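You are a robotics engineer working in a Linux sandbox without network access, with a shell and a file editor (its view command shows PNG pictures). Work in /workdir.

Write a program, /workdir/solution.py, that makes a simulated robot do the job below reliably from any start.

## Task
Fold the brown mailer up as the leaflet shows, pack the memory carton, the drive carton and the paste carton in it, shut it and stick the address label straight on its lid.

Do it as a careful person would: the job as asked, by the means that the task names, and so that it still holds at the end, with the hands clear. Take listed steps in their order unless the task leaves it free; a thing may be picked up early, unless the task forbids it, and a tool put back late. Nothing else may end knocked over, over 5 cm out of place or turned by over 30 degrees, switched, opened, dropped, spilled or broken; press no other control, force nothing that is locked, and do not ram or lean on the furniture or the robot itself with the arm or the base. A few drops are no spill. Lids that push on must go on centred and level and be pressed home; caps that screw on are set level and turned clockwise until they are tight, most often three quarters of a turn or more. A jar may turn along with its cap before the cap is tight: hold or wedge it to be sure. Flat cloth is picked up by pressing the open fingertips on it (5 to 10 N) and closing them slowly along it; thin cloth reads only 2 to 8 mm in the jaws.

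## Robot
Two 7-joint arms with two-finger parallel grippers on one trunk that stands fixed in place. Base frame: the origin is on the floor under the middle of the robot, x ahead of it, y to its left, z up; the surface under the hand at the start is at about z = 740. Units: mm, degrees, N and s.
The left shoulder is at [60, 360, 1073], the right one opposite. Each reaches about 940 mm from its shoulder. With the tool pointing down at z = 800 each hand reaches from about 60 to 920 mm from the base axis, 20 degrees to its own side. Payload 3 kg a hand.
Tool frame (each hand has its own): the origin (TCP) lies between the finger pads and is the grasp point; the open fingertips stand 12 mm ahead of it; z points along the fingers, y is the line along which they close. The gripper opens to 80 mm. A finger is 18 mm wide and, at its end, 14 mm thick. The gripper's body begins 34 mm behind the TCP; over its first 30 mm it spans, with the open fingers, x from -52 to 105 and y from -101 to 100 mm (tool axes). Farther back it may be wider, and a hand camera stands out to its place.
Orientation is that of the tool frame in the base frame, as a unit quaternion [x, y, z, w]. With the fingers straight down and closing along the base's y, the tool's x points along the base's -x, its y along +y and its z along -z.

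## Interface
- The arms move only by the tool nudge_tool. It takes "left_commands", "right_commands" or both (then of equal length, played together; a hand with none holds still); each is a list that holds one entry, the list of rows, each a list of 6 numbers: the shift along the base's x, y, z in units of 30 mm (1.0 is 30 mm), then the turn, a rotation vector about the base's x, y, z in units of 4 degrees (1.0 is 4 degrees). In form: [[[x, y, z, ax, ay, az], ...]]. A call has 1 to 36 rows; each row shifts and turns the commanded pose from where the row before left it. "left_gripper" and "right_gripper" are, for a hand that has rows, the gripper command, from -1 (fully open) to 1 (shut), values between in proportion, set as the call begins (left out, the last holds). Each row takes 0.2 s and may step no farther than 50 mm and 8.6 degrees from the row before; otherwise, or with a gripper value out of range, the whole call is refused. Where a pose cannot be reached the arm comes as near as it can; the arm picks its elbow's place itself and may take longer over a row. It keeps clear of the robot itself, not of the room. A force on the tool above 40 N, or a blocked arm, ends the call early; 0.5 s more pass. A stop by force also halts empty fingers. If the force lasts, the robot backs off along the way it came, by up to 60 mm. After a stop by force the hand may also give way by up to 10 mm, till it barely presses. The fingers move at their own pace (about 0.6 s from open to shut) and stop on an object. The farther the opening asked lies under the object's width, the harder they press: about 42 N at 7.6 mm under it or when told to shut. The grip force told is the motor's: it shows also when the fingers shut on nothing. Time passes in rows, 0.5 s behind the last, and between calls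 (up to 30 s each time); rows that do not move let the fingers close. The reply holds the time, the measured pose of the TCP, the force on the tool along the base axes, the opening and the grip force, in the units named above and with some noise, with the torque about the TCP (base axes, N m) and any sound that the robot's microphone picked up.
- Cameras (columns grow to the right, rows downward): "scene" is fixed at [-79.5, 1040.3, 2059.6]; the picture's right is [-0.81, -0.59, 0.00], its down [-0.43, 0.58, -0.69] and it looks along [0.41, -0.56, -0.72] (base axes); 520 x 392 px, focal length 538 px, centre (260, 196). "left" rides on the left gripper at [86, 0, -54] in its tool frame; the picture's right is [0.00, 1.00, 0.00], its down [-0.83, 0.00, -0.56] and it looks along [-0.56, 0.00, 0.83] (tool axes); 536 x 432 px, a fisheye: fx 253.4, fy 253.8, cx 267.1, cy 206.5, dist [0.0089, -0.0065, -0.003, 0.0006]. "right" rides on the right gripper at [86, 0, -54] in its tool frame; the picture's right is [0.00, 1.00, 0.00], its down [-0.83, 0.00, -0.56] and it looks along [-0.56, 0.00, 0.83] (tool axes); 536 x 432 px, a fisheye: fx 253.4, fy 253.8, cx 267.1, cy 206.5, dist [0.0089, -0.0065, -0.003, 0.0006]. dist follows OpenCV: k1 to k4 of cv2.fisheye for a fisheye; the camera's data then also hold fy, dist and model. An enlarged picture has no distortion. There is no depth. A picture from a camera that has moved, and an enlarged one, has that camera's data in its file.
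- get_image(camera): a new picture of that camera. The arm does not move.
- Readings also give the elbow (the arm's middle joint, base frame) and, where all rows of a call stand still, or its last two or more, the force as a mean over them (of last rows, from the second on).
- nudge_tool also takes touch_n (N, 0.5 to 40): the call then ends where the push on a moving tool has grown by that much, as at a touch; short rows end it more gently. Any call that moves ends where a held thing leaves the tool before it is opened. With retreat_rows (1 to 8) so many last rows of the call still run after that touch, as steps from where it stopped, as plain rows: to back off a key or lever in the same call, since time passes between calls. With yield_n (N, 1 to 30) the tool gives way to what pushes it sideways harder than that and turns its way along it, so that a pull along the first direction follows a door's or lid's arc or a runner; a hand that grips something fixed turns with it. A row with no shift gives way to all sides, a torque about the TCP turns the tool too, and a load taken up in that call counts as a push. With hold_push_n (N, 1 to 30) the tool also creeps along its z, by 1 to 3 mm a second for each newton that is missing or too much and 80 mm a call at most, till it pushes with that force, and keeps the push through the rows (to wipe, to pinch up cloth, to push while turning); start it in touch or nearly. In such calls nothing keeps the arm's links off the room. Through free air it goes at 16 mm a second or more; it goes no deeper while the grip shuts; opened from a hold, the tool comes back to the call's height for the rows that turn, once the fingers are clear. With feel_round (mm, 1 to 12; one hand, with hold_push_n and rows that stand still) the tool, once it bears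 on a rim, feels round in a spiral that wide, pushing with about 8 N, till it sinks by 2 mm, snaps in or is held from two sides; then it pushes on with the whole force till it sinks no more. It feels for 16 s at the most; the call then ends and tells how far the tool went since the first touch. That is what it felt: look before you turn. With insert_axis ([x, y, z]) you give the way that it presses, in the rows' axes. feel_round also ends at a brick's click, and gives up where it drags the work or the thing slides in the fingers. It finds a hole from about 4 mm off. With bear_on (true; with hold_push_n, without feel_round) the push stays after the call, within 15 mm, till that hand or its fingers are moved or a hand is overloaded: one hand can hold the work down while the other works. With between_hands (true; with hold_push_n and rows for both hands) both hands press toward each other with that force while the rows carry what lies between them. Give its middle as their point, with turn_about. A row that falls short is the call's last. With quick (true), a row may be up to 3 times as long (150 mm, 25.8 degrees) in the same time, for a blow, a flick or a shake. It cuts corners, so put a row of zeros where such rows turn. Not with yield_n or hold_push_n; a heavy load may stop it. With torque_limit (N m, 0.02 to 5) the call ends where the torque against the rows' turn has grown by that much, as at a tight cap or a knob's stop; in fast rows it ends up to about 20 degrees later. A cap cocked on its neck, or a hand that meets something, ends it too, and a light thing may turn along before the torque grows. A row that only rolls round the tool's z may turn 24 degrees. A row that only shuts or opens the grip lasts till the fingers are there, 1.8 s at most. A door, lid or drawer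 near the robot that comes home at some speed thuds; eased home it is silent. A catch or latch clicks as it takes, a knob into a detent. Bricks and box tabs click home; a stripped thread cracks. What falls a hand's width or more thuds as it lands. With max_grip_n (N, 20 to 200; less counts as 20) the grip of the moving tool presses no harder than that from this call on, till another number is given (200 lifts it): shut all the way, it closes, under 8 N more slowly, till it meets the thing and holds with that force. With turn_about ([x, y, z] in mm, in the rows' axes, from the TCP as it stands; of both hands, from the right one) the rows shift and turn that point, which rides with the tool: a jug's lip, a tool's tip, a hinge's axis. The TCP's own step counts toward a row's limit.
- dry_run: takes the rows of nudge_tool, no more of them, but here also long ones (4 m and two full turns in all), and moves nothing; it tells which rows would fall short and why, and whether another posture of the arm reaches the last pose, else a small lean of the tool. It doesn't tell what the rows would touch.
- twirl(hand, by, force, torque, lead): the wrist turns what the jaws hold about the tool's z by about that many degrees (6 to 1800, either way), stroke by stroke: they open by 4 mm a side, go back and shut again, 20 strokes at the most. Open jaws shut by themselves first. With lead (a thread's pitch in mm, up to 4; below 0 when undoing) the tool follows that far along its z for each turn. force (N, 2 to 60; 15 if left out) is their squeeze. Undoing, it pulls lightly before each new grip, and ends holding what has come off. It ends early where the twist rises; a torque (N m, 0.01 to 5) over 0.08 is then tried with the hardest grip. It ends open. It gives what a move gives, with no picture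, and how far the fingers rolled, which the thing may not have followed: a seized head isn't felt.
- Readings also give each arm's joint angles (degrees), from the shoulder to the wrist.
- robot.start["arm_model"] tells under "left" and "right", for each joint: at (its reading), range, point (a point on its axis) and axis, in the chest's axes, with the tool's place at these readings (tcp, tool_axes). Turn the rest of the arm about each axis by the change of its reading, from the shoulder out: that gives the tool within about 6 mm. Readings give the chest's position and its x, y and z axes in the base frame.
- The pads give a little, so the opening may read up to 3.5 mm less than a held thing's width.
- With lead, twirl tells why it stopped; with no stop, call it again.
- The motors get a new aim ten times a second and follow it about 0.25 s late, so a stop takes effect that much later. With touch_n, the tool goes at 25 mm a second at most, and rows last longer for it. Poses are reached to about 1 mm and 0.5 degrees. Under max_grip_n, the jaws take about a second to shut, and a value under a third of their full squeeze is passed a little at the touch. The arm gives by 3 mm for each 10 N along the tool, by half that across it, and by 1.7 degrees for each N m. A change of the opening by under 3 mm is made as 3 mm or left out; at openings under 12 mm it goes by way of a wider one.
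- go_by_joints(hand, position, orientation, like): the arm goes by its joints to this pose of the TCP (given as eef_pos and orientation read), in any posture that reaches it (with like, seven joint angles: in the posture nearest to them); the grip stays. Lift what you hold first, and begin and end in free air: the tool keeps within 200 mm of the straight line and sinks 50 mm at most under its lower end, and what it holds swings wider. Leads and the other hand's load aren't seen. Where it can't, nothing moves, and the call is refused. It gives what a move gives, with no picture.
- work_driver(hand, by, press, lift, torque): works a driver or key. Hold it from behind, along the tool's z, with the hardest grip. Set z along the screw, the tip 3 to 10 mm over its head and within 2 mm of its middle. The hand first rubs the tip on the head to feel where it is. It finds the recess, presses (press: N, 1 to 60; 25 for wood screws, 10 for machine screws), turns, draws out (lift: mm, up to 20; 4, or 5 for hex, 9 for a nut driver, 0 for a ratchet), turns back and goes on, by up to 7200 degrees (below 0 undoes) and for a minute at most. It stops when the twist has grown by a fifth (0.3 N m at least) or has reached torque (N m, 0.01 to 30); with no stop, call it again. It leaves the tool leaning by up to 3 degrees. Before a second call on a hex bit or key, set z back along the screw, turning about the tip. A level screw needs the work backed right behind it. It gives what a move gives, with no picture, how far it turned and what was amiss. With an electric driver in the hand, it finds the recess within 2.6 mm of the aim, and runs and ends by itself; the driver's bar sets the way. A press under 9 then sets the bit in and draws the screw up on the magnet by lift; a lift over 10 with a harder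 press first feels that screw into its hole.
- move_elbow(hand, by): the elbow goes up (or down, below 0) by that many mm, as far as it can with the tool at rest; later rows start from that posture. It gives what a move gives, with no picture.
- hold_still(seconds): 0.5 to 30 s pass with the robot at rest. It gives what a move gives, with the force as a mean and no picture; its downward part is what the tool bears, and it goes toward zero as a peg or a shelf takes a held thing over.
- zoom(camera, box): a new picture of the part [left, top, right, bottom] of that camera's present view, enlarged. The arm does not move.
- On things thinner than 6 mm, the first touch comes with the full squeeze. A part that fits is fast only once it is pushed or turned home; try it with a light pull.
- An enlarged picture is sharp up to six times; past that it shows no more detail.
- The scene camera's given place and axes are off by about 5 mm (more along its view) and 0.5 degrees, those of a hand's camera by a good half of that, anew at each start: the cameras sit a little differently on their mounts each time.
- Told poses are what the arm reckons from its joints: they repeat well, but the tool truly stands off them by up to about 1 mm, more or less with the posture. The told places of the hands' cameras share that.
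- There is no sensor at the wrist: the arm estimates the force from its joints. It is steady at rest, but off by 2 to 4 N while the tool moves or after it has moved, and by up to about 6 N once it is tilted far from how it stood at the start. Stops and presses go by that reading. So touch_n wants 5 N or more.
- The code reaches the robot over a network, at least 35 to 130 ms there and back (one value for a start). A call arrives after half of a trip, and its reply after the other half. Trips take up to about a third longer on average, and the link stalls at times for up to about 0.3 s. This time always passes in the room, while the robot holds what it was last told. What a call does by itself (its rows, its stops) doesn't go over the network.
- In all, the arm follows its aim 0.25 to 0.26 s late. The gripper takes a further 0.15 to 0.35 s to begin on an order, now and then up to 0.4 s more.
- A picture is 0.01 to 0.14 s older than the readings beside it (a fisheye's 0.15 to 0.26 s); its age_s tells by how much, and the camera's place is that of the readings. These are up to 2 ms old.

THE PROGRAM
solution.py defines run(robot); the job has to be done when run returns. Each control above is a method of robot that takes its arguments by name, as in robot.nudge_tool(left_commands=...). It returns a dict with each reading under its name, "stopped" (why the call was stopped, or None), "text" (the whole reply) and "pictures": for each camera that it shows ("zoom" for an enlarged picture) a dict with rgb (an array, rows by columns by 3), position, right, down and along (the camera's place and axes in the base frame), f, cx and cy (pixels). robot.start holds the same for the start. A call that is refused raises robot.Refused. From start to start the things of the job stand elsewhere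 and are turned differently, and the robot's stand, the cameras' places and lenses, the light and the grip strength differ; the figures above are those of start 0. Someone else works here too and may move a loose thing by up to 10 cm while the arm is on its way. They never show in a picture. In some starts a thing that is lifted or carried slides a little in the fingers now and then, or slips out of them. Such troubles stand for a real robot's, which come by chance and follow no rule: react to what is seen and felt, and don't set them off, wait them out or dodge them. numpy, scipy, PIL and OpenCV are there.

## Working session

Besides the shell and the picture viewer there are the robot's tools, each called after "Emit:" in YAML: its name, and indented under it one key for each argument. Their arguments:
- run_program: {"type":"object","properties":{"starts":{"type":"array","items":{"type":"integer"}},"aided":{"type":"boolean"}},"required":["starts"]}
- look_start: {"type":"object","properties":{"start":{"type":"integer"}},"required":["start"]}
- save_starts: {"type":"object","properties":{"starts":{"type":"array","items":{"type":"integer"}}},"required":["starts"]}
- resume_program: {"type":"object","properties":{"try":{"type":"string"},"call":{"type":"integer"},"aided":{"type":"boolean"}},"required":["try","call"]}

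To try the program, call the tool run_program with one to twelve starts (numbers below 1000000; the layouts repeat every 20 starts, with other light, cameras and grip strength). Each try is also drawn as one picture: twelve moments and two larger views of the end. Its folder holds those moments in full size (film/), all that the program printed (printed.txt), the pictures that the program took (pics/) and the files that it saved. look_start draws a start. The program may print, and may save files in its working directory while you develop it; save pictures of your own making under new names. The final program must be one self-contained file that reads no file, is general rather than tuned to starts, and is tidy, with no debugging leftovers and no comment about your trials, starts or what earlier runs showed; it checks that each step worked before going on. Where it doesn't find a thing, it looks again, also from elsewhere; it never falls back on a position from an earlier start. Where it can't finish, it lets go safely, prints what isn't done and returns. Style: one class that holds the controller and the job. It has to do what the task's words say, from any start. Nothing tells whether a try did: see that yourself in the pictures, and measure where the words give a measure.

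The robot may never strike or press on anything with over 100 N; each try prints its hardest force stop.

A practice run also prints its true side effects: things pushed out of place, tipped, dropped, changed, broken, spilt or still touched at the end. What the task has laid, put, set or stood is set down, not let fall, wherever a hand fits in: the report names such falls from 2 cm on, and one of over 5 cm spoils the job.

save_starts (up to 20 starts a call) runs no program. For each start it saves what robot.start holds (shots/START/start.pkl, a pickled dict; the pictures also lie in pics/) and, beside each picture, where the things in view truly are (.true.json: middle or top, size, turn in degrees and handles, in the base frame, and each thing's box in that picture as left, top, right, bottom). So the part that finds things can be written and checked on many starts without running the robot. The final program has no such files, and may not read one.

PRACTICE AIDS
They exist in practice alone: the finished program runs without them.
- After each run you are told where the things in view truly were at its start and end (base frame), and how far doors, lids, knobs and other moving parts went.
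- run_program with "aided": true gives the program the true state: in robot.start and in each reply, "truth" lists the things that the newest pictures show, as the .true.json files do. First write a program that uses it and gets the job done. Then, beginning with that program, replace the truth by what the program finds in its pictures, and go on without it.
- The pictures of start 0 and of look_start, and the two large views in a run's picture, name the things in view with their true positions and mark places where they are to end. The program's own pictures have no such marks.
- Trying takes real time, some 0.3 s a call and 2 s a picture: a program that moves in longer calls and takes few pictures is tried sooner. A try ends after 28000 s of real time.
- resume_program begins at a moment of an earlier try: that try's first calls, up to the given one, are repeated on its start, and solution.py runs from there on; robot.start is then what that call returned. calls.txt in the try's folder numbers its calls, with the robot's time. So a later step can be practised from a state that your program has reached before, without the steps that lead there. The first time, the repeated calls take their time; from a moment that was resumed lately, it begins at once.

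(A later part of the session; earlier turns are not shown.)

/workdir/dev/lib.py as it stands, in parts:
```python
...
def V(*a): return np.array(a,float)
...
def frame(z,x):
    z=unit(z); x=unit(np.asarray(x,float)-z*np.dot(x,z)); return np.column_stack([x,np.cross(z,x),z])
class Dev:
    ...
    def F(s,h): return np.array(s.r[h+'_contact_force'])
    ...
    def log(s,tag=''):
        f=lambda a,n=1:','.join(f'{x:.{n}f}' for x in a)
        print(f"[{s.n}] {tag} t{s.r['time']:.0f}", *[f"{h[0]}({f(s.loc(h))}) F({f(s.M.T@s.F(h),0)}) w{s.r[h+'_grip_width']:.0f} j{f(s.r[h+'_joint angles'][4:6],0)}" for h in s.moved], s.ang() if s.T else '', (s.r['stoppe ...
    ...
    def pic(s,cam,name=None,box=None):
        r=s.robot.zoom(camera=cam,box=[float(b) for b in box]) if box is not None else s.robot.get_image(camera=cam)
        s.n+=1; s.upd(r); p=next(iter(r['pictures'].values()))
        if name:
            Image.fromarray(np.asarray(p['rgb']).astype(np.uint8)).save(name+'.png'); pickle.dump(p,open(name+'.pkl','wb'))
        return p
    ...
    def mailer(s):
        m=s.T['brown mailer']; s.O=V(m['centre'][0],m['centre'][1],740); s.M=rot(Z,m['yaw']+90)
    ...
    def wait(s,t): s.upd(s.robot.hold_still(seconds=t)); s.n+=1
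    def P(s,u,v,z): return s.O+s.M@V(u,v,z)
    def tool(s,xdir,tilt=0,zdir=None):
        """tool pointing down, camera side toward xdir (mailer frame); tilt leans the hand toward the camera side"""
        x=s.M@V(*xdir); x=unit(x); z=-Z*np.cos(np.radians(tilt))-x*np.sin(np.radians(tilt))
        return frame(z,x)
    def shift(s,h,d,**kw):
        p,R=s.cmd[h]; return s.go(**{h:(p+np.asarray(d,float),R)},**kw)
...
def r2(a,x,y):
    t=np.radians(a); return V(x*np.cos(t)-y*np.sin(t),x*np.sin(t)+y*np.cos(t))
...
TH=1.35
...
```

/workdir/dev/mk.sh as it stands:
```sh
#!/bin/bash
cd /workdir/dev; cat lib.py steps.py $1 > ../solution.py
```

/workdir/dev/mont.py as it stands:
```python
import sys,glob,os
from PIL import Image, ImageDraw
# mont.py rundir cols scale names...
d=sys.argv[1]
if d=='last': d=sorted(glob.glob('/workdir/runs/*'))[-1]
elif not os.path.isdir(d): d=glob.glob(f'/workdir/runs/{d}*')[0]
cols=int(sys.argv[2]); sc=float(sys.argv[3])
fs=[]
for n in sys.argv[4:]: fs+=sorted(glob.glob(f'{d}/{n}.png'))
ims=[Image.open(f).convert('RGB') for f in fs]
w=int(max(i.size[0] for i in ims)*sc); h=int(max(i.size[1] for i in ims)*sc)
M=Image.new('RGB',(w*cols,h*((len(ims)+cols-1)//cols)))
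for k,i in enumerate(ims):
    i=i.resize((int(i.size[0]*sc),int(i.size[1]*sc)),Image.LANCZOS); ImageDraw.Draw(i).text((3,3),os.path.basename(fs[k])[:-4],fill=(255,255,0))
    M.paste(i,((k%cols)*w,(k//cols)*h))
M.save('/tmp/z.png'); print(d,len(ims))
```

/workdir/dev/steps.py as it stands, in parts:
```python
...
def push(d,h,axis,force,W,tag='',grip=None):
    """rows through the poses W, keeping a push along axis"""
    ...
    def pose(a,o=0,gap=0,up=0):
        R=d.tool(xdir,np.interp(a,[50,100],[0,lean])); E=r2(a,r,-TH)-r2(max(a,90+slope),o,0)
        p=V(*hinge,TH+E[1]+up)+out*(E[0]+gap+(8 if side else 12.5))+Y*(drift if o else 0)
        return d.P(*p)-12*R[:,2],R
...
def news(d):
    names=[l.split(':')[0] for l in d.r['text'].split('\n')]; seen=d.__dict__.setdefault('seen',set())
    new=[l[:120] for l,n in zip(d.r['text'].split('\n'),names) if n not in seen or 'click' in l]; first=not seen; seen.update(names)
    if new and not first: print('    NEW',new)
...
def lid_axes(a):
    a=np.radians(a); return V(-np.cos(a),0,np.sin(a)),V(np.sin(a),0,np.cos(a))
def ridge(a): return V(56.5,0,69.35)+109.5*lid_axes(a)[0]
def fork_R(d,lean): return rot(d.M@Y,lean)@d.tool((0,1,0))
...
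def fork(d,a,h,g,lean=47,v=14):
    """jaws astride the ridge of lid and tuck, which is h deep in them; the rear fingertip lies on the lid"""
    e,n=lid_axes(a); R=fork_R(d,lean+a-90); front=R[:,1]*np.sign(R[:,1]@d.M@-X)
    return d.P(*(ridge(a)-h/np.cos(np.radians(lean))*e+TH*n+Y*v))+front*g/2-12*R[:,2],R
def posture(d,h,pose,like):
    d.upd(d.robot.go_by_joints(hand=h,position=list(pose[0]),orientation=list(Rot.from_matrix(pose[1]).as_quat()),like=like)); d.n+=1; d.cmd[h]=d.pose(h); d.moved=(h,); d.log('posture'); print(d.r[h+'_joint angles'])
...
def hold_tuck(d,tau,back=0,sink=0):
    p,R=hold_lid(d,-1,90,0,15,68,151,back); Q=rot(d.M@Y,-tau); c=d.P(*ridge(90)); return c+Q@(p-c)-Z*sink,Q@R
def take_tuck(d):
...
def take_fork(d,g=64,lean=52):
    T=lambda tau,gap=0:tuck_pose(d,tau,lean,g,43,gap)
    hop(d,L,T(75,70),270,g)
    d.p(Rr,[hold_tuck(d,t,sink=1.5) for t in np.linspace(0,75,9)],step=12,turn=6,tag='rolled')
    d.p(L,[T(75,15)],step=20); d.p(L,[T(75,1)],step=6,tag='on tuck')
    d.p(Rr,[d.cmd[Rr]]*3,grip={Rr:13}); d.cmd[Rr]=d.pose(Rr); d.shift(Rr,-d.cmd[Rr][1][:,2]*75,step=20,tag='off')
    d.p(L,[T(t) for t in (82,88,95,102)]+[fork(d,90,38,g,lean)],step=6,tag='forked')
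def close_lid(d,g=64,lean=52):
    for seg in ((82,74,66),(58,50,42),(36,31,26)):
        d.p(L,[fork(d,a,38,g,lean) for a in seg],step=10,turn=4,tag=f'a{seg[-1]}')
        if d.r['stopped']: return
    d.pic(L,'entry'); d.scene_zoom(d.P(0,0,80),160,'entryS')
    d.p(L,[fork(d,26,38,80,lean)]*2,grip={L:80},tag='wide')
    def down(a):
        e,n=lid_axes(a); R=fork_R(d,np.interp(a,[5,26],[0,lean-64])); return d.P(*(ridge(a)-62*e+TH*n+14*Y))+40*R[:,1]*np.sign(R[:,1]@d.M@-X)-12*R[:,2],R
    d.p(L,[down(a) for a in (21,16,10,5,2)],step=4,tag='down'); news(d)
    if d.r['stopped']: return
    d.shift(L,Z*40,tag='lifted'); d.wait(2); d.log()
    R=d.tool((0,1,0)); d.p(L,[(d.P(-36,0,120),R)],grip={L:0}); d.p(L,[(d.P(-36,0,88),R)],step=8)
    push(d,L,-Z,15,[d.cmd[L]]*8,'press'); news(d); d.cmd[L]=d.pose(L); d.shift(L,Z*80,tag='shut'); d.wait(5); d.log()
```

```bash
cd /workdir; cut -c1-200 runs/067_start11/printed.txt | head -45
```

```text
[4] posture t379 r(-24.9,-259.8,149.6) F(0,0,0) w40 j0,30 LIW=90 LOW=90 LWT=89 RFE=90 RIW=90 RLW=2 ROW=90 RWT=89 | M [484, 73, 741] -90 t0  
[38.0, 0.3, -14.6, 149.8, 0.3, 30.0, 23.2]
[8] gripped t384 r(-100.8,-285.3,20.3) F(0,1,3) w45 j8,-7 LIW=90 LOW=90 LWT=89 RFE=90 RIW=90 RLW=2 ROW=90 RWT=89 | M [484, 73, 741] -90 t0  
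[12] above t390 r(-4.0,43.0,112.6) F(-0,-0,0) w45 j13,29 BW=90 FW=89 LFE=90 LIW=90 LOW=90 LWT=89 RWT=89 | M [484, 73, 741] -90 t0  
[14] down t393 r(-1.8,42.3,40.0) F(0,0,3) w45 j16,22 BW=90 FW=89 LFE=90 LIW=90 LOW=90 LWT=89 RIW=90 RWT=89 | M [484, 73, 741] -90 t0  
[15] open t394 r(-1.8,42.2,40.0) F(0,-0,3) w51 j16,22 BW=90 FW=89 LFE=90 LIW=90 LOW=90 LWT=89 RIW=90 RWT=89 | M [484, 75, 741] -90 t0  
memory carton [-2. 45. 11.] 0.0 0
[22] gripped t404 r(91.6,-330.8,20.4) F(1,-0,2) w39 j24,13 LIW=90 LOW=90 LWT=89 RFE=90 RIW=90 RLW=2 ROW=90 RWT=89 | M [484, 75, 741] -90 t0  
[26] above t410 r(-4.1,-45.6,112.5) F(0,0,1) w39 j2,35 BW=90 FW=89 LWT=89 RFE=90 RIW=90 RLW=2 ROW=90 RWT=89 | M [484, 75, 741] -90 t0  
[28] down t412 r(-2.4,-45.0,40.2) F(0,2,2) w39 j5,28 BW=90 FW=89 LIW=90 LWT=89 RFE=90 RIW=90 RLW=2 ROW=90 RWT=89 | M [484, 75, 741] -90 t0  
[29] open t413 r(-2.5,-44.9,40.2) F(0,1,2) w45 j5,28 BW=90 FW=89 LIW=90 LWT=89 RFE=90 RIW=90 RLW=2 ROW=90 RWT=89 | M [483, 73, 741] -90 t0  
drive carton [ -2. -46.  11.] 0.0 0
[36] gripped t422 r(238.2,-254.2,21.7) F(-1,0,4) w27 j15,32 LIW=90 LOW=90 LWT=89 RLW=2 ROW=90 | M [483, 73, 741] -90 t0  
[40] above t430 r(-4.9,-3.4,112.1) F(1,0,2) w27 j7,31 BW=90 FW=89 LIW=90 LWT=89 RFE=90 RIW=90 ROW=90 RWT=89 | M [483, 73, 741] -90 t0  
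[42] down t432 r(-2.4,-3.2,40.2) F(1,0,2) w27 j10,24 BW=90 FW=89 LIW=90 LOW=90 LWT=89 RFE=90 RIW=90 ROW=90 RWT=89 | M [483, 73, 741] -90 t0  
[43] open t434 r(-2.4,-3.2,39.8) F(0,0,3) w33 j10,24 BW=90 FW=89 LIW=90 LOW=90 LWT=89 RFE=90 RIW=90 ROW=90 RWT=89 | M [483, 73, 741] -90 t0  
paste carton [-3. -2. 11.] 0.0 0
CALL 46
[49] corner t441 l(56.9,83.8,169.3) F(-1,0,-0) w3 j-50,32 BW=90 LIW=90 LOW=90 LWT=89 RLW=2 ROW=90 RWT=89 | M [483, 72, 742] -90 t0  
[50] seated t443 l(56.7,83.9,169.2) F(-1,-0,10) w3 j-50,32 BW=90 LIW=90 LOW=90 LWT=89 RLW=2 ROW=90 RWT=89 | M [483, 72, 742] -90 t0  
[52] beside t447 r(83.2,-188.4,140.0) F(3,-1,-1) w0 j90,74 BW=90 LIW=90 LOW=90 LWT=89 RLW=2 ROW=90 RWT=89 | M [484, 72, 742] -90 t0  
[53] w90 t450 r(18.9,-102.8,139.5) F(3,-4,2) w0 j102,66 LIW=90 LLW=2 LWT=89 RFE=90 RIW=90 RLW=89 ROW=90 RWT=89 | M [480, 75, 742] -92 t0  
[54] top t451 r(28.5,-68.5,139.5) F(2,-4,0) w0 j104,64 BW=90 LWT=89 RFE=90 RIW=90 RLW=157 ROW=90 RWT=89 | M [484, 72, 742] -90 t0  
[56] rest t456 r(23.3,-155.8,138.3) F(3,-2,2) w0 j96,70 LIW=90 LWT=89 RFE=90 RIW=90 RLW=87 ROW=90 RWT=89 | M [484, 72, 742] -89 t0  
[59] tuck held t461 r(57.0,-79.9,224.6) F(4,-2,-0) w2 j98,64 BW=90 FW=89 LIW=90 LOW=90 LWT=89 RLW=87 RWT=89 | M [484, 73, 742] -90 t0  
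  !! 60 left err 3.2 0.1 
  !! 61 left err 3.8 0.0 
[62] seated t467 r(57.5,-79.6,224.6) F(2,-2,8) w2 j98,64 LIW=90 LOW=90 LWT=89 RIW=90 RLW=87 ROW=90 RWT=89 | M [484, 73, 742] -90 t0  
[63] beside t468 l(83.8,188.1,138.5) F(-2,2,-0) w0 j-22,43 LIW=90 LOW=90 LWT=89 RIW=90 RLW=87 RWT=89 | M [484, 73, 742] -90 t0  
[64] w90 t471 l(18.9,103.2,138.8) F(-1,4,-1) w0 j-11,25 BW=90 FW=90 LIW=90 LLW=84 LOW=90 LWT=89 RLW=87 RWT=89 | M [477, 68, 742] -85 t0  
[65] top t472 l(28.8,68.2,138.7) F(-3,3,-0) w0 j-11,21 BW=90 FW=90 LIW=90 LLW=159 LOW=90 LWT=89 RLW=87 RWT=89 | M [483, 71, 742] -89 t0  
[67] rest t477 l(23.6,156.4,139.0) F(-0,1,0) w0 j-11,34 BW=90 LIW=90 LLW=89 LOW=90 LWT=89 RIW=90 RLW=87 RWT=89 | M [483, 72, 742] -90 t0  
CALL 67
[71] rolled t486 r(12.9,-80.2,190.2) F(1,-2,9) w2 j154,103 BW=90 FW=90 LLW=89 L=6 RFE=90 RIW=90 RLW=87 ROW=90 RWT=89 TF=74 | M [484, 72, 745] -90 t3  
[73] on tuck t489 l(51.4,14.0,173.5) F(-0,-2,-0) w64 j-20,105 BW=90 LLW=89 LWT=89 L=5 RFE=90 RIW=90 RLW=87 ROW=90 RWT=89 TF=74 | M [484, 72, 744] -90 t3  
  !! 74 right err 2.8 0.6 
  !! 75 right err 3.5 0.7 
[75] off t493 r(-5.8,-152.4,192.5) F(0,-2,0) w13 j151,115 BW=90 LIW=90 LLW=88 LWT=89 L=6 RIW=90 RLW=87 ROW=90 RWT=89 TF=57 | M [487, 71, 741] -90 t0  
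[76] forked t494 l(49.0,13.1,151.9) F(-3,-1,5) w65 j-21,104 BW=90 FW=90 LIW=90 LLW=88 LOW=90 LWT=89 L=8 RLW=87 RWT=89 TF=102 | M [487, 71, 741] -90 t0  
CALL 77
[78] a66 t496 l(16.5,12.7,140.7) F(-2,-1,2) w65 j-32,75 BW=91 FW=90 LIW=90 LLW=88 LOW=90 LWT=89 L=27 RLW=87 RWT=89 TF=104 | M [487, 71, 741] -90 t0  
[79] a42 t498 l(-8.3,13.1,118.3) F(-1,-3,3) w65 j-51,48 BW=91 FW=90 LIW=90 LLW=88 LOW=90 LWT=89 L=47 RLW=88 RWT=89 TF=106 | M [486, 71, 741] -90 t0  
[80] a26 t501 l(-17.5,13.2,102.2) F(-0,1,15) w66 j-72,34 BW=91 FW=91 LIW=90 LLW=88 LOW=90 LWT=89 L=56 RLW=88 RWT=89 TF=107 | M [487, 71, 741] -90 t0  
[84] wide t503 l(-27.8,13.4,96.1) F(-1,1,3) w80 j-74,33 BW=91 FW=91 LIW=90 LLW=89 LOW=90 LWT=89 L=60 RLW=89 RWT=89 TF=96 | M [481, 71, 741] -90 t0  
[85] down t504 l(-30.2,13.8,85.8) F(-2,-1,4) w80 j-60,41 BW=91 FW=91 LIW=90 LLW=89 LOW=90 LWT=89 L=85 RLW=89 RWT=89 TF=61 | M [481, 71, 741] -90 t0  
```

```bash
cd /workdir; python dev/mont.py 067 3 0.9 pas fork entry entryS end; cp /tmp/z.png /tmp/z1.png; python dev/mont.py 066 4 0.75 top topz before sb in grip up12 up35 s35 up65 up110 s110
```

```text
/workdir/runs/067_start11 5
/workdir/runs/066_start4 12
```

View /tmp/z1.png

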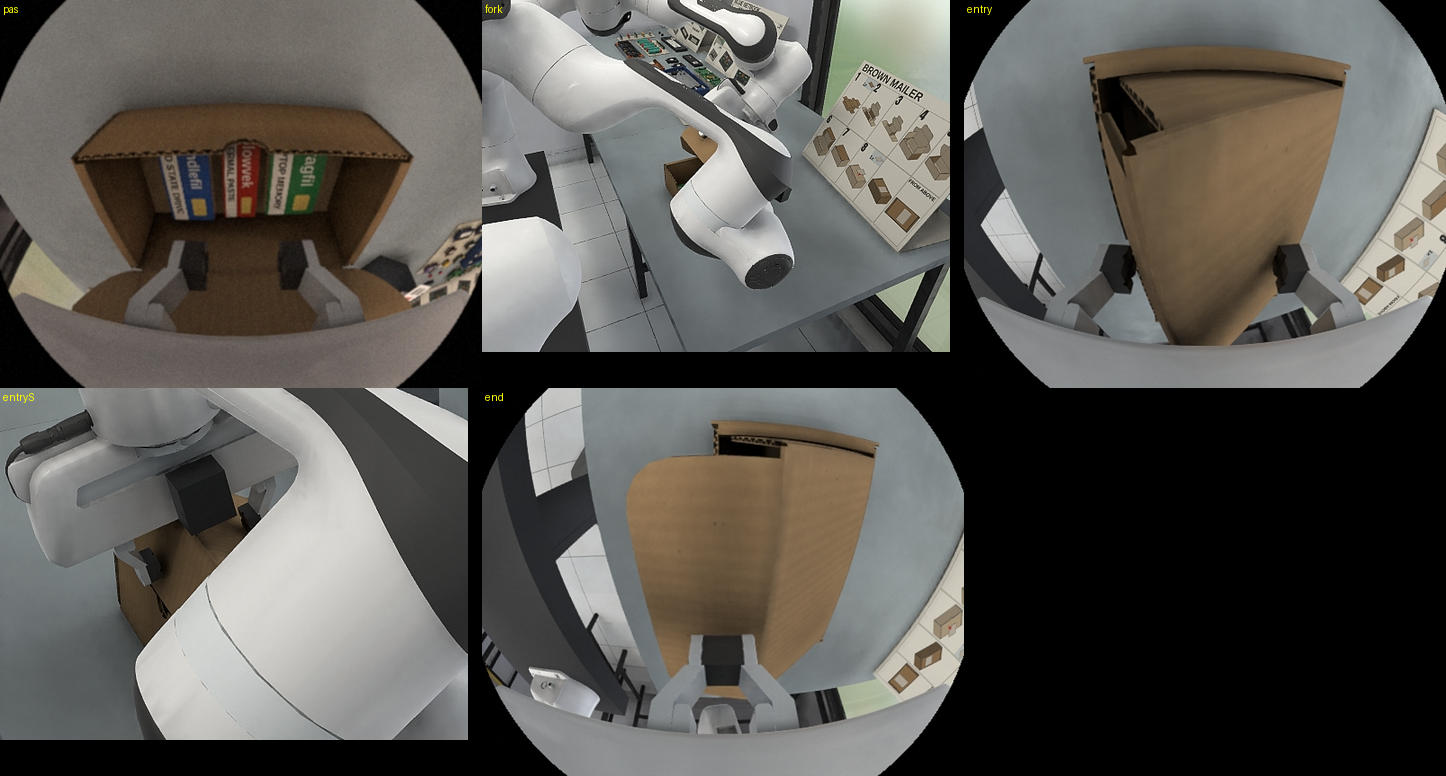

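View /tmp/z.png

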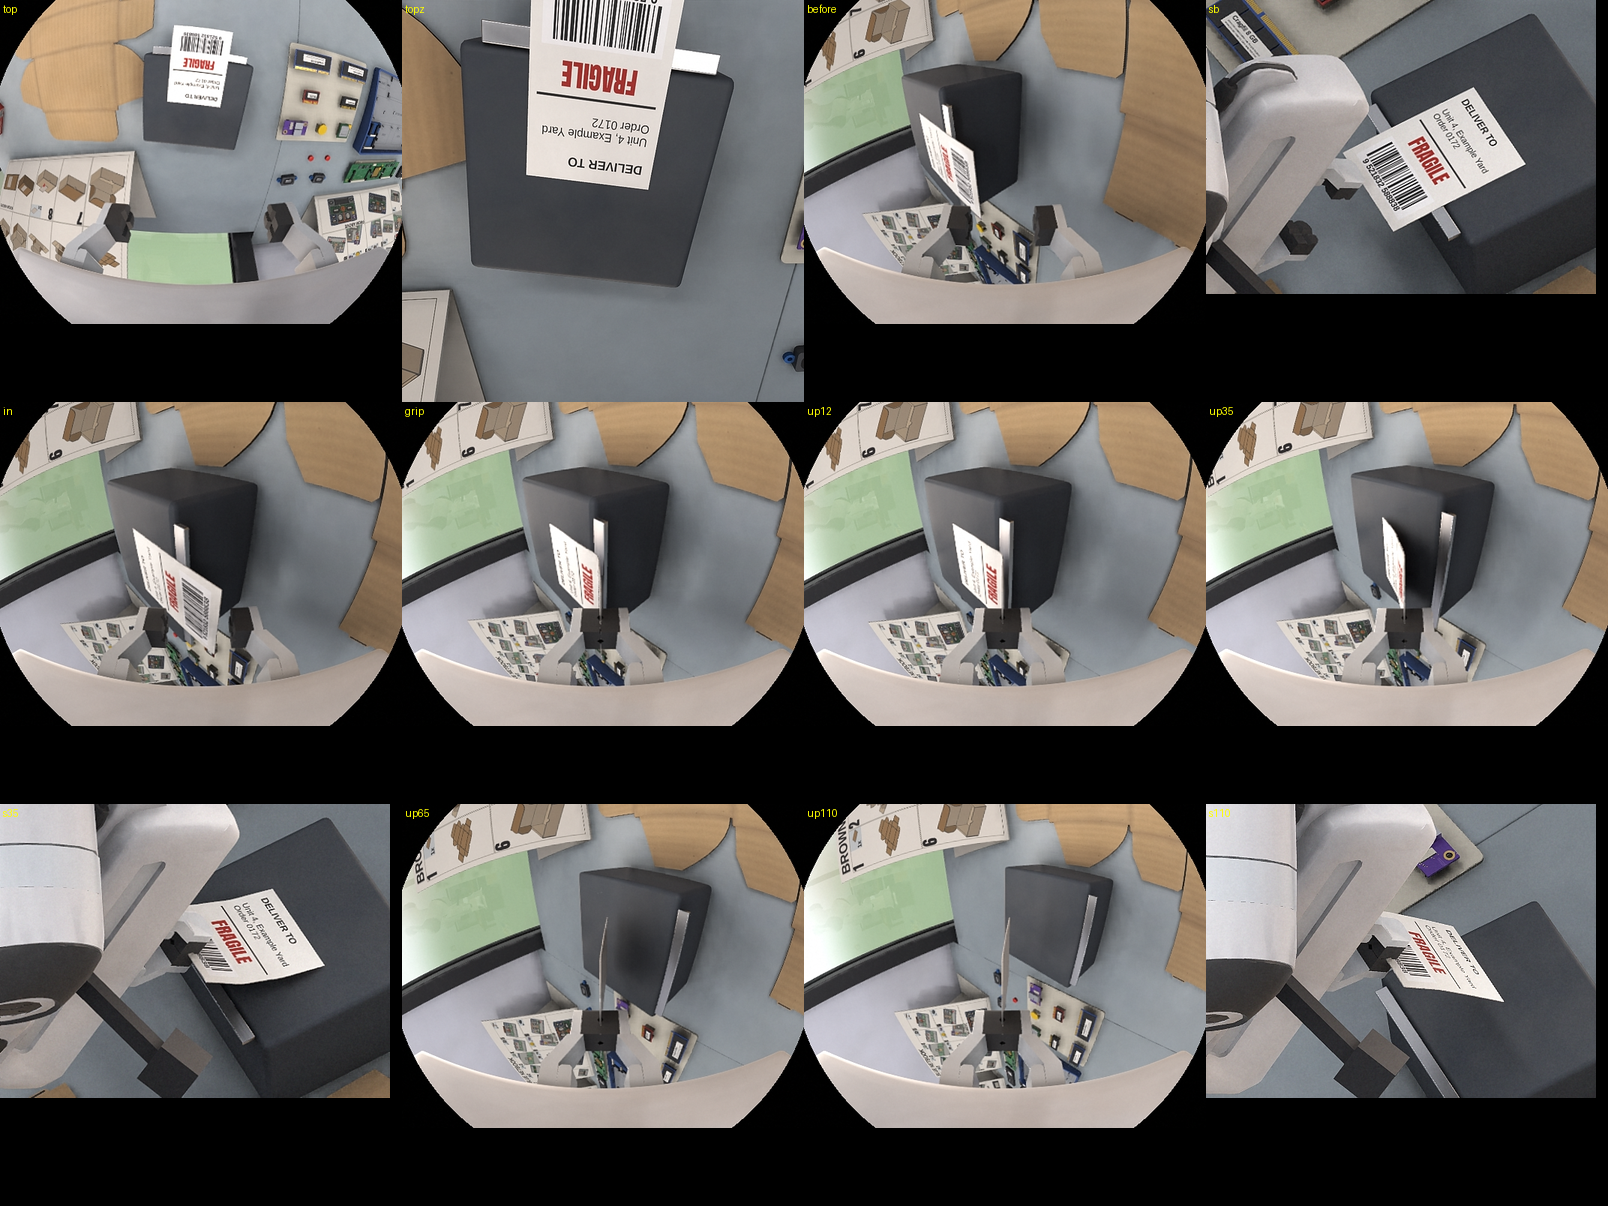

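```bash
cd /workdir; python - <<'E'
s=open('dev/steps.py').read()
s=s[:s.index('def close_lid(')]
s=s.replace("return c+Q@(p-c)-Z*sink,Q@R","return c+Q@(p-c)-Z*sink+d.M@X*min(tau/8,3),Q@R").replace("hold_tuck(d,t,sink=1.5)","hold_tuck(d,t,sink=.5)")
s+='''def close_lid(d,g=64,lean=52):
    d.p(L,[fork(d,a,38,g,lean) for a in (82,74,66,58,50)],step=10,turn=4,tag='a50')
    d.p(L,[fork(d,48,38,54,lean)]*3,grip={L:54},tag='narrow')
    d.p(L,[fork(d,a,38,54,lean) for a in (42,36,31,27)],step=8,turn=4,tag='a27')
    if d.r['stopped'] or d.F(L)[2]>11: return
    d.pic(L,'entry')
    d.p(L,[fork(d,26.5,38,67,lean),fork(d,26,38,80,lean),fork(d,26,38,80,lean)],grip={L:80},tag='wide')
    def down(a):
        e,n=lid_axes(a); R=fork_R(d,np.interp(a,[5,26],[0,lean-64])); return d.P(*(ridge(a)-62*e+TH*n+14*Y))+40*R[:,1]*np.sign(R[:,1]@d.M@-X)-12*R[:,2],R
    d.p(L,[down(a) for a in (21,16,10,5,2)],step=4,tag='down'); news(d)
    if d.r['stopped']: return
    d.shift(L,Z*40,tag='lifted'); d.wait(2); d.log()
    R=d.tool((0,1,0)); d.p(L,[(d.P(-36,0,120),R)],grip={L:0}); d.p(L,[(d.P(-36,0,88),R)],step=8)
    push(d,L,-Z,15,[d.cmd[L]]*8,'press'); news(d); d.cmd[L]=d.pose(L); d.shift(L,Z*80,tag='shut'); d.wait(5); d.log()
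    return d.T['lid']['now']>80
def slant(f,tip,pitch):
    t=np.radians(pitch); z=f*np.cos(t)-Z*np.sin(t); return tip-12*z,frame(z,np.cross(f,Z))
def take_label(d):
    l=d.T['address label']; a=np.radians(l['yaw']+90); f=V(np.cos(a),np.sin(a),0); end=V(*l['centre'])-42.5*f
    A=lambda fwd,up:slant(f,end+f*fwd+Z*up,40); j5=125 if a<0 else -125
    posture(d,L,A(-50,130),[0,25,0,135,j5,30,-70 if j5>0 else -110])
    d.p(L,[A(-25,10)],grip={L:48},step=25); d.p(L,[A(16.5,10)],step=10,tag='in')
    d.p(L,[d.cmd[L]]*5,grip={L:0},tag='grip')
    d.p(L,[A(20,25),A(28,50),A(34,70)],step=6); d.p(L,[A(10,140)],step=25,tag='peeled'); d.pic(L,'peeled'); print(d.T['address label'])
def lab(d,name):
    d.pic(Rr,name); l=d.T['address label']; print(name,d.M.T@(V(*l['centre'])-d.O),l['yaw'],l['tilt'],l['foot_top_z'])
def stick_label(d,v=-18,pitch=52):
    def A(a3,a2,up=0):
        E=V(44,70.9+up)+r2(180-a3,28.3,0)+r2(180-a2,28.3,0)+r2(180-pitch,15.3,0); return slant(d.M@X,d.P(E[0],v,E[1]),pitch)
    posture(d,L,A(pitch,pitch,90),[45,19,-8,140,-110,22,-120])
    d.p(L,[A(pitch+5,pitch+3,8)],step=20); lab(d,'l0')
    d.p(L,[A(pitch+5,pitch+3)]+[A(pitch-3*t,pitch-2*t) for t in np.linspace(0,pitch/3,6)],step=5,tag='touch'); lab(d,'l1')
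    d.p(L,[A(0,8),A(0,0),A(0,0,-1.5)],step=3,tag='laid'); lab(d,'l2')
    p,R=d.cmd[L]; y=R[:,1]*np.sign(R[2,1])
    d.p(L,[(p+y*3,R),(p+y*7,R),(p+y*8,R)],grip={L:15},tag='open'); lab(d,'l3')
    d.shift(L,-d.M@X*8,step=2,tag='back8'); lab(d,'l4')
    d.shift(L,-d.M@X*10,step=2,tag='back18'); lab(d,'l5')
    d.shift(L,-d.M@X*20+Z*10,step=6,tag='back38'); lab(d,'l6')
    d.shift(L,Z*60,tag='up'); R=d.tool((0,1,0)); d.p(L,[(d.P(30,v,130),R)],grip={L:0},turn=8)
    for u in (30,2,-27):
        d.p(L,[(d.P(u,v,95),R),(d.P(u,v,85),R)],step=10); push(d,L,-Z,8,[d.cmd[L]]*6,'dab'); news(d); d.cmd[L]=d.pose(L); d.shift(L,Z*12)
    d.shift(L,Z*100,tag='done'); lab(d,'l7'); d.pic(L,'end')
'''
open('dev/steps.py','w').write(s)
E
cat > dev/e33.py <<'E'
def run(robot):
    d=Dev(robot); d.O=V(483,73,740); d.M=np.eye(3); d.T['address label']=dict(centre=[685,341,815],yaw=-119); d.wait(.5); news(d)
    take_fork(d)
    d.p(Rr,[(d.P(0,-230,170),d.tool((0,-1,0),60))],grip={Rr:80},step=40,turn=8.5)
    if not close_lid(d): d.pic(L,'end'); return
    print('CALL',d.n); d.mailer(); d.shift(L,Z*60)
    take_label(d); d.p(Rr,[(d.P(0,-130,130),d.tool((0,-1,0),45))],step=40,turn=8.5); print('CALL',d.n); stick_label(d)
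E
dev/mk.sh e33.py; sed -n '284,288p' runs/067_start11/calls.txt
```

```text
284 472.5 s nudge_tool
285 475.0 s hold_still
286 476.8 s nudge_tool
287 478.1 s nudge_tool
288 481.1 s nudge_tool
```

Emit:
resume_program:
  try: "067_start11"
  call: 286
  aided: true

```text
start 11: the program crashed; ended at 538 s after 34 calls; force stops 0; side effects: parcel label is still touched; picture: runs/068_start11/film.png
truly, at the start (base frame, mm): brown mailer middle [428.0, 93.0, 741.0], turned -80.0 degrees; memory carton middle [384.0, -212.0, 748.0], turned 17.0 degrees; brown mailer inside top [431.0, 93.0, 743.0], turned -80.0 degrees; drive carton middle [577.0, -258.0, 748.0], turned 14.0 degrees; paste carton middle [723.0, -181.0, 748.0], turned 47.0 degrees; address label middle [685.0, 341.0, 815.0], turned -119.0 degrees; brown mailer left back ear middle [493.0, 227.0, 741.0], turned to 0.0 degrees (shut 90.0, open 0.0); brown mailer back wall middle [517.0, 109.0, 741.0], turned to -0.0 degrees (shut 90.0, open 0.0); brown mailer left outer wall middle [404.0, 223.0, 741.0], turned to -0.0 degrees (shut 90.0, open 0.0); brown mailer left lid wing middle [584.0, 235.0, 741.0], turned to 0.0 degrees (shut 90.0, open 0.0); brown mailer lid middle [604.0, 125.0, 741.0], turned to -0.0 degrees (shut 90.0, open 0.0); brown mailer left wall top middle [397.0, 260.0, 741.0], turned to 0.0 degrees (shut 90.0, open 0.0); brown mailer left inner wall middle [390.0, 296.0, 741.0], turned to 0.0 degrees (shut 90.0, open 0.0); brown mailer left front ear middle [318.0, 194.0, 741.0], turned to -0.0 degrees (shut 90.0, open 0.0); brown mailer front wall middle [339.0, 76.0, 741.0], turned to 0.0 degrees (shut 90.0, open 0.0); brown mailer right back ear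 middle [537.0, -9.0, 741.0], turned to 0.0 degrees (shut 90.0, open 0.0)
truly, at the end (base frame, mm): brown mailer middle [475.0, 73.0, 741.0], turned -90.0 degrees; address label middle [679.0, 344.0, 929.0], turned -119.0 degrees; brown mailer right wall top middle [476.0, -22.0, 810.0], turned to 89.0 degrees (shut 90.0, open 0.0); brown mailer right outer wall middle [476.0, -25.0, 776.0], turned to 89.6 degrees (shut 90.0, open 0.0); brown mailer lid middle [475.0, 73.0, 807.0], turned to 91.5 degrees (shut 90.0, open 0.0); brown mailer front wall middle [418.0, 73.0, 775.0], turned to 89.3 degrees (shut 90.0, open 0.0); label feeder middle [720.0, 321.0, 777.0], turned -119.0 degrees; brown mailer left wall top middle [474.0, 168.0, 810.0], turned to 89.1 degrees (shut 90.0, open 0.0); brown mailer left inner wall middle [474.0, 165.0, 776.0], turned to 90.3 degrees (shut 90.0, open 0.0); blue memory module middle [622.0, 505.0, 753.0], turned -90.0 degrees; red wireless card middle [679.0, 512.0, 753.0], turned -90.0 degrees; purple usb board middle [736.0, 494.0, 755.0], turned -90.0 degrees; card rest middle [682.0, 552.0, 745.0], turned -90.0 degrees; yellow clock cell middle [736.0, 552.0, 753.0], turned -90.0 degrees; blue memory module middle [622.0, 599.0, 753.0], turned -90.0 degrees; black storage card middle [679.0, 602.0, 753.0], turned -90.0 degrees
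truly, parts that move: brown mailer left back ear turns from 90 (shut) to 0 (open) degrees: 0 at the start, 0 to 0 on the way, 0 at the end; brown mailer back wall turns from 90 (shut) to 0 (open) degrees: -0 at the start, -0 to 91.1 on the way, 90.9 at the end; brown mailer left outer wall turns from 90 (shut) to 0 (open) degrees: -0 at the start, -0 to 89.6 on the way, 89.6 at the end; brown mailer left lid wing turns from 90 (shut) to 0 (open) degrees: 0 at the start, -0.6 to 158.6 on the way, 89.1 at the end; brown mailer lid turns from 90 (shut) to 0 (open) degrees: -0 at the start, -0.6 to 91.5 on the way, 91.5 at the end; brown mailer left wall top turns from 90 (shut) to 0 (open) degrees: 0 at the start, 0 to 89.4 on the way, 89.1 at the end; brown mailer left inner wall turns from 90 (shut) to 0 (open) degrees: 0 at the start, 0 to 90.3 on the way, 90.3 at the end; brown mailer left front ear turns from 90 (shut) to 0 (open) degrees: -0 at the start, -0 to 89.5 on the way, 89.5 at the end
 t0  
[22] press t514 l(-36.3,0.2,79.7) F(-4,4,15) w0 j-61,40 BW=91 FW=89 LFE=90 LIW=90 LLW=89 LWT=89 L=92 RLW=89 RWT=89 TF=88 | M [475, 73, 741] -90 t0  
  !! 23 left err 5.0 0.2 
[23] shut t516 l(-36.9,0.6,154.8) F(-0,0,-1) w0 j-50,47 BW=91 FW=89 LIW=90 LLW=89 LWT=89 L=92 RIW=90 RLW=89 RWT=89 TF=88 | M [475, 73, 741] -90 t0  
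[24]  t521 l(-36.9,0.6,154.4) F(-1,-0,-0) w0 j-50,47 BW=91 FW=89 LIW=90 LLW=89 LWT=89 L=92 RIW=90 RLW=89 RWT=89 TF=88 | M [475, 73, 741] -90 t0  
CALL 24
[26] posture t528 l(121.5,318.0,212.7) F(-1,1,1) w0 j105,25 L=92 RFE=90 RIW=90 RLW=89 ROW=90 RWT=89 | M [475, 73, 741] -90 t0  
[-26.9, 3.4, 22.4, 139.4, 104.8, 25.3, -40.3]
[28] in t531 l(178.7,284.3,92.6) F(-1,1,0) w48 j126,21 RFE=90 RIW=90 RLW=89 ROW=90 RWT=89 | M [475, 73, 741] -90 t0  
[29] grip t533 l(179.0,284.9,96.6) F(-4,2,7) w0 j126,21 RFE=90 RIW=90 RLW=89 ROW=90 RWT=89 | M [475, 73, 741] -90 t0  
[31] peeled t537 l(173.2,287.4,223.0) F(-1,0,-0) w0 j103,18 L=92 RFE=90 RIW=90 RLW=89 ROW=90 RWT=89 | M [475, 73, 741] -90 t0  
{'name': 'address label', 'centre': [679.0, 344.0, 929.0], 'size': [60.0, 85.0, 0.0], 'yaw': -119.0, 'tilt': 46, 'foot_top_z': [899.0, 959.0]}
CALL 33
Traceback (most recent call last):
  File "solution.py", line 422, in run
    take_label(d); d.p(Rr,[(d.P(0,-130,130),d.tool((0,-1,0),45))],step=40,turn=8.5); print('CALL',d.n); stick_label(d)
                                                                                                        ~~~~~~~~~~~^^^
  File "solution.py", line 403, in stick_label
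    posture(d,L,A(pitch,pitch,90),[45,19,-8,140,-110,22,-120])
    ~~~~~~~^^^^^^^^^^^^^^^^^^^^^^^^^^^^^^^^^^^^^^^^^^^^^^^^^^^
  File "solution.py", line 357, in posture
    d.upd(d.robot.go_by_joints(hand=h,position=list(pose[0]),orientation=list(Rot.from_matrix(pose[1]).as_quat()),like=like)); d.n+=1; d.cmd[h]=d.pose(h); d.moved=(h,); d.log('posture'); print(d.r[h+'_joint angles'])
          ~~~~~~~~~~~~~~~~~~~~^^^^^^^^^^^^^^^^^^^^^^^^^^^^^^^^^^^^^^^^^^^^^^^^^^^^^^^^^^^^^^^^^^^^^^^^^^^^^^^^^^^^^^^^^^^^^^
Refused: it found no way there; nothing moved
```

```bash
cd /workdir; cut -c1-220 runs/068_start11/printed.txt | head -24
```

```text
[5] rolled t487 r(16.2,-80.1,189.4) F(2,-6,14) w2 j154,103 BW=90 FW=90 LLW=89 L=8 RFE=90 RIW=90 RLW=87 ROW=90 RWT=89 TF=75 | M [484, 73, 747] -90 t6  
[7] on tuck t490 l(50.9,15.3,173.1) F(1,2,-2) w64 j-18,104 BW=90 LLW=89 LWT=89 L=2 RFE=90 RIW=90 RLW=87 ROW=90 RWT=89 TF=77 | M [484, 73, 743] -90 t2  
  !! 9 right err 4.7 1.0 
[9] off t494 r(-3.7,-151.6,190.7) F(3,-2,-0) w13 j151,114 BW=90 LIW=90 LLW=88 LWT=89 L=5 RIW=90 RLW=87 ROW=90 RWT=89 TF=62 | M [485, 72, 741] -90 t0  
[10] forked t496 l(47.2,14.0,151.3) F(-2,1,5) w65 j-19,103 BW=90 FW=90 LIW=90 LLW=88 LOW=90 LWT=89 L=7 RLW=87 RWT=89 TF=103 | M [485, 72, 741] -90 t0  
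[12] a50 t500 l(-2.4,14.2,126.4) F(0,0,3) w65 j-41,55 BW=91 FW=90 LIW=90 LLW=88 LOW=90 LWT=89 L=36 RLW=88 RWT=89 TF=111 | M [482, 73, 741] -90 t0  
[13] narrow t502 l(0.2,14.5,123.6) F(-1,-1,4) w54 j-42,53 BW=91 FW=90 LIW=90 LLW=88 LOW=90 LWT=89 L=35 RLW=88 RWT=89 TF=127 | M [478, 73, 741] -90 t0  
[14] a27 t504 l(-14.8,14.3,100.9) F(-1,0,6) w54 j-68,32 BW=91 FW=90 LFE=90 LIW=90 LLW=88 LOW=90 LWT=89 L=56 RLW=88 TF=128 | M [478, 73, 741] -89 t0  
[16] wide t505 l(-28.5,14.5,95.2) F(-2,0,2) w80 j-73,33 BW=91 FW=89 LFE=90 LIW=90 LLW=88 LOW=90 LWT=89 L=58 RLW=88 TF=106 | M [475, 73, 741] -90 t0  
[17] down t506 l(-30.8,14.6,85.8) F(-1,0,4) w80 j-60,40 BW=91 FW=89 LFE=90 LIW=90 LLW=89 LOW=90 LWT=89 L=84 RLW=89 TF=95 | M [475, 73, 741] -90 t0  
    NEW ["left joints allow a turn about the tool's z of: [200.0, -140.0]"]
[18] lifted t507 l(-31.2,15.3,124.5) F(-0,1,-1) w80 j-54,44 BW=91 FW=89 LFE=90 LIW=90 LLW=89 LOW=90 LWT=89 L=84 RWT=89 TF=95 | M [475, 73, 741] -90 t0  
[19]  t510 l(-31.3,14.8,124.4) F(-0,1,-1) w80 j-54,44 BW=91 FW=89 LFE=90 LIW=90 LLW=89 LOW=90 LWT=89 L=84 RWT=89 TF=95 | M [475, 73, 741] -90 t0  
[22] press t514 l(-36.3,0.2,79.7) F(-4,4,15) w0 j-61,40 BW=91 FW=89 LFE=90 LIW=90 LLW=89 LWT=89 L=92 RLW=89 RWT=89 TF=88 | M [475, 73, 741] -90 t0  
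  !! 23 left err 5.0 0.2 
[23] shut t516 l(-36.9,0.6,154.8) F(-0,0,-1) w0 j-50,47 BW=91 FW=89 LIW=90 LLW=89 LWT=89 L=92 RIW=90 RLW=89 RWT=89 TF=88 | M [475, 73, 741] -90 t0  
[24]  t521 l(-36.9,0.6,154.4) F(-1,-0,-0) w0 j-50,47 BW=91 FW=89 LIW=90 LLW=89 LWT=89 L=92 RIW=90 RLW=89 RWT=89 TF=88 | M [475, 73, 741] -90 t0  
CALL 24
[26] posture t528 l(121.5,318.0,212.7) F(-1,1,1) w0 j105,25 L=92 RFE=90 RIW=90 RLW=89 ROW=90 RWT=89 | M [475, 73, 741] -90 t0  
[-26.9, 3.4, 22.4, 139.4, 104.8, 25.3, -40.3]
[28] in t531 l(178.7,284.3,92.6) F(-1,1,0) w48 j126,21 RFE=90 RIW=90 RLW=89 ROW=90 RWT=89 | M [475, 73, 741] -90 t0  
[29] grip t533 l(179.0,284.9,96.6) F(-4,2,7) w0 j126,21 RFE=90 RIW=90 RLW=89 ROW=90 RWT=89 | M [475, 73, 741] -90 t0  
[31] peeled t537 l(173.2,287.4,223.0) F(-1,0,-0) w0 j103,18 L=92 RFE=90 RIW=90 RLW=89 ROW=90 RWT=89 | M [475, 73, 741] -90 t0  
{'name': 'address label', 'centre': [679.0, 344.0, 929.0], 'size': [60.0, 85.0, 0.0], 'yaw': -119.0, 'tilt': 46, 'foot_top_z': [899.0, 959.0]}
```

```bash
cd /workdir; python - <<'E'
s=open('dev/steps.py').read()
s=s.replace("    posture(d,L,A(pitch,pitch,90),[45,19,-8,140,-110,22,-120])\n","""    try: posture(d,L,A(pitch,pitch,110),[45,19,-8,140,-110,22,-120])
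    except d.robot.Refused as e:
        print('refused',e); posture(d,L,slant(d.M@X,d.P(20,100,230),90),[10,15,5,130,0,40,-60]); posture(d,L,A(pitch,pitch,110),[45,19,-8,140,-110,22,-120])
    d.p(Rr,[(d.P(0,-160,120),d.tool((0,-1,0),45))],step=40,turn=8.5)
""")
open('dev/steps.py','w').write(s)
E
cat > dev/e34.py <<'E'
def run(robot):
    d=Dev(robot); d.O=V(475,73,740); d.M=np.eye(3); d.wait(.5); news(d)
    d.p(Rr,[(d.P(0,-330,200),d.tool((0,-1,0),45))],step=40,turn=8.5)
    stick_label(d)
E
dev/mk.sh e34.py; tail -3 runs/068_start11/calls.txt
```

```text
317 536.9 s nudge_tool
318 537.0 s get_image
319 538.4 s nudge_tool
```

Emit:
resume_program:
  try: "068_start11"
  call: 319
  aided: true

```text
start 11: the program ran to its end; ended at 567 s after 20 calls; force stops 0; side effects: parcel label is still touched; picture: runs/069_start11/film.png
truly, at the start (base frame, mm): brown mailer middle [428.0, 93.0, 741.0], turned -80.0 degrees; memory carton middle [384.0, -212.0, 748.0], turned 17.0 degrees; brown mailer inside top [431.0, 93.0, 743.0], turned -80.0 degrees; drive carton middle [577.0, -258.0, 748.0], turned 14.0 degrees; paste carton middle [723.0, -181.0, 748.0], turned 47.0 degrees; address label middle [685.0, 341.0, 815.0], turned -119.0 degrees; brown mailer left back ear middle [493.0, 227.0, 741.0], turned to 0.0 degrees (shut 90.0, open 0.0); brown mailer back wall middle [517.0, 109.0, 741.0], turned to -0.0 degrees (shut 90.0, open 0.0); brown mailer left outer wall middle [404.0, 223.0, 741.0], turned to -0.0 degrees (shut 90.0, open 0.0); brown mailer left lid wing middle [584.0, 235.0, 741.0], turned to 0.0 degrees (shut 90.0, open 0.0); brown mailer lid middle [604.0, 125.0, 741.0], turned to -0.0 degrees (shut 90.0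, open 0.0); brown mailer left wall top middle [397.0, 260.0, 741.0], turned to 0.0 degrees (shut 90.0, open 0.0); brown mailer left inner wall middle [390.0, 296.0, 741.0], turned to 0.0 degrees (shut 90.0, open 0.0); brown mailer left front ear middle [318.0, 194.0, 741.0], turned to -0.0 degrees (shut 90.0, open 0.0); brown mailer front wall middle [339.0, 76.0, 741.0], turned to 0.0 degrees (shut 90.0, open 0.0); brown mailer right back ear middle [537.0, -9.0, 741.0], turned to 0.0 degrees (shut 90.0, open 0.0)
truly, at the end (base frame, mm): brown mailer middle [409.0, 77.0, 741.0], turned -109.0 degrees; address label middle [478.0, 42.0, 831.0], turned 134.0 degrees; brown mailer lid middle [412.0, 76.0, 826.0], turned to 72.1 degrees (shut 90.0, open 0.0); brown mailer back wall middle [462.0, 59.0, 776.0], turned to 90.9 degrees (shut 90.0, open 0.0); brown mailer right wall top middle [378.0, -13.0, 810.0], turned to 88.9 degrees (shut 90.0, open 0.0); brown mailer left wall top middle [440.0, 167.0, 810.0], turned to 89.0 degrees (shut 90.0, open 0.0); brown mailer left lid wing middle [433.0, 161.0, 801.0], turned to 88.8 degrees (shut 90.0, open 0.0); brown mailer right lid wing middle [377.0, -4.0, 801.0], turned to 88.8 degrees (shut 90.0, open 0.0); brown mailer tuck flap middle [360.0, 94.0, 811.0], turned to 102.7 degrees (shut 90.0, open 0.0); brown mailer right outer wall middle [377.0, -16.0, 776.0], turned to 89.6 degrees (shut 90.0, open 0.0); brown mailer right inner wall middle [380.0, -9.0, 776.0], turned to 90.5 degrees (shut 90.0, open 0.0); brown mailer left outer wall middle [441.0, 170.0, 776.0], turned to 89.6 degrees (shut 90.0, open 0.0); brown mailer front wall middle [355.0, 95.0, 775.0], turned to 89.3 degrees (shut 90.0, open 0.0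); label feeder middle [720.0, 321.0, 777.0], turned -119.0 degrees; leaflet middle [912.0, -65.0, 873.0], turned -97.0 degrees
truly, parts that move: brown mailer left back ear turns from 90 (shut) to 0 (open) degrees: 0 at the start, 0 to 0 on the way, 0 at the end; brown mailer back wall turns from 90 (shut) to 0 (open) degrees: -0 at the start, -0 to 91.1 on the way, 90.9 at the end; brown mailer left outer wall turns from 90 (shut) to 0 (open) degrees: -0 at the start, -0 to 89.6 on the way, 89.6 at the end; brown mailer left lid wing turns from 90 (shut) to 0 (open) degrees: 0 at the start, 0 to 89.1 on the way, 88.8 at the end; brown mailer lid turns from 90 (shut) to 0 (open) degrees: -0 at the start, -0.2 to 91.5 on the way, 72.1 at the end; brown mailer left wall top turns from 90 (shut) to 0 (open) degrees: 0 at the start, 0 to 89.3 on the way, 89 at the end; brown mailer left inner wall turns from 90 (shut) to 0 (open) degrees: 0 at the start, 0 to 90.4 on the way, 90.4 at the end; brown mailer left front ear turns from 90 (shut) to 0 (open) degrees: -0 at the start, -0 to -0 on the way, -0 at the end
[3] posture t547 l(-7.3,-18.0,247.5) F(-2,-0,-1) w0 j-73,26 BW=91 FW=89 LLW=89 LWT=89 L=92 RIW=90 RLW=89 ROW=90 RWT=89 TF=88 | M [475, 73, 741] -90 t0  
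[67.7, -6.6, -30.3, 144.7, -73.0, 26.3, -169.6]
l0 [ 24. -18. 106.] -90.0 56 [811.0, 881.0]
[7] touch t554 l(-28.1,-17.7,100.6) F(1,-0,-1) w0 j-104,15 BW=91 FW=89 LLW=89 LWT=89 L=91 RIW=90 RLW=89 ROW=90 RWT=89 TF=88 | M [475, 74, 741] -90 t0  
l1 [ 13. -17.  83.] -90.0 1 [811.0, 835.0]
[9] laid t556 l(-30.3,-17.9,94.5) F(-5,1,10) w1 j-106,16 BW=91 FW=89 LLW=89 LWT=89 L=92 RIW=90 RLW=89 ROW=90 RWT=89 TF=88 | M [475, 73, 741] -90 t0  
l2 [ 12. -18.  78.] -90.0 3 [808.0, 828.0]
[11] open t557 l(-23.1,-17.5,94.9) F(0,-0,-0) w15 j-105,14 BW=91 FW=89 LLW=89 LWT=89 L=92 RIW=90 RLW=89 ROW=90 RWT=89 TF=88 | M [480, 74, 741] -89 t0  
l3 [ 15. -17.  77.] -90.0 2 [808.0, 825.0]
[13] back8 t558 l(-31.0,-18.3,95.0) F(-1,1,-0) w14 j-105,15 BW=91 FW=89 LLW=89 LWT=89 L=91 RIW=90 RLW=89 ROW=90 RWT=89 TF=88 | M [472, 73, 741] -90 t0  
l4 [  8. -18.  77.] -91.0 2 [808.0, 825.0]
[15] back18 t560 l(-40.9,-18.1,95.7) F(-1,-2,-0) w15 j-105,16 BW=91 FW=89 LLW=89 LWT=89 L=91 RIW=90 RLW=89 ROW=90 RWT=89 TF=88 | M [463, 72, 741] -92 t0  
l5 [ -2. -20.  77.] -93.0 2 [808.0, 826.0]
[17] back38 t562 l(-60.7,-18.2,105.8) F(0,1,-0) w15 j-102,19 BW=91 FW=89 LIW=90 LLW=89 LWT=89 L=89 RIW=90 RLW=89 ROW=90 RWT=89 TF=90 | M [438, 69, 741] -100 t0  
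l6 [-25. -24.  83.] -101.0 0 [811.0, 836.0]
[19] up t563 l(-61.5,-17.7,165.1) F(-0,1,0) w15 j-89,23 BW=91 FW=89 LLW=89 LWT=89 L=72 RIW=90 RLW=89 ROW=90 RWT=89 TF=103 | M [410, 77, 741] -109 t0  
  !! 20 left err 25.8 46.8 (row 18: joint 5, 6, 7 at its end (1 is at the shoulder); short by 4.0 mm and 6.0 degrees)
[20] short t567 l(5.6,-17.1,138.3) F(2,1,4) w0 j-165,-33 BW=91 LIW=90 LLW=89 LWT=89 L=72 RIW=90 RLW=89 ROW=90 RWT=89 TF=103 | M [409, 77, 741] -109 t0  the arm can: row 18 (row 18: joint 5, 6, 7 at its end (1 is at the shoulder); short by 4.0 mm and 6.0 degrees)
```

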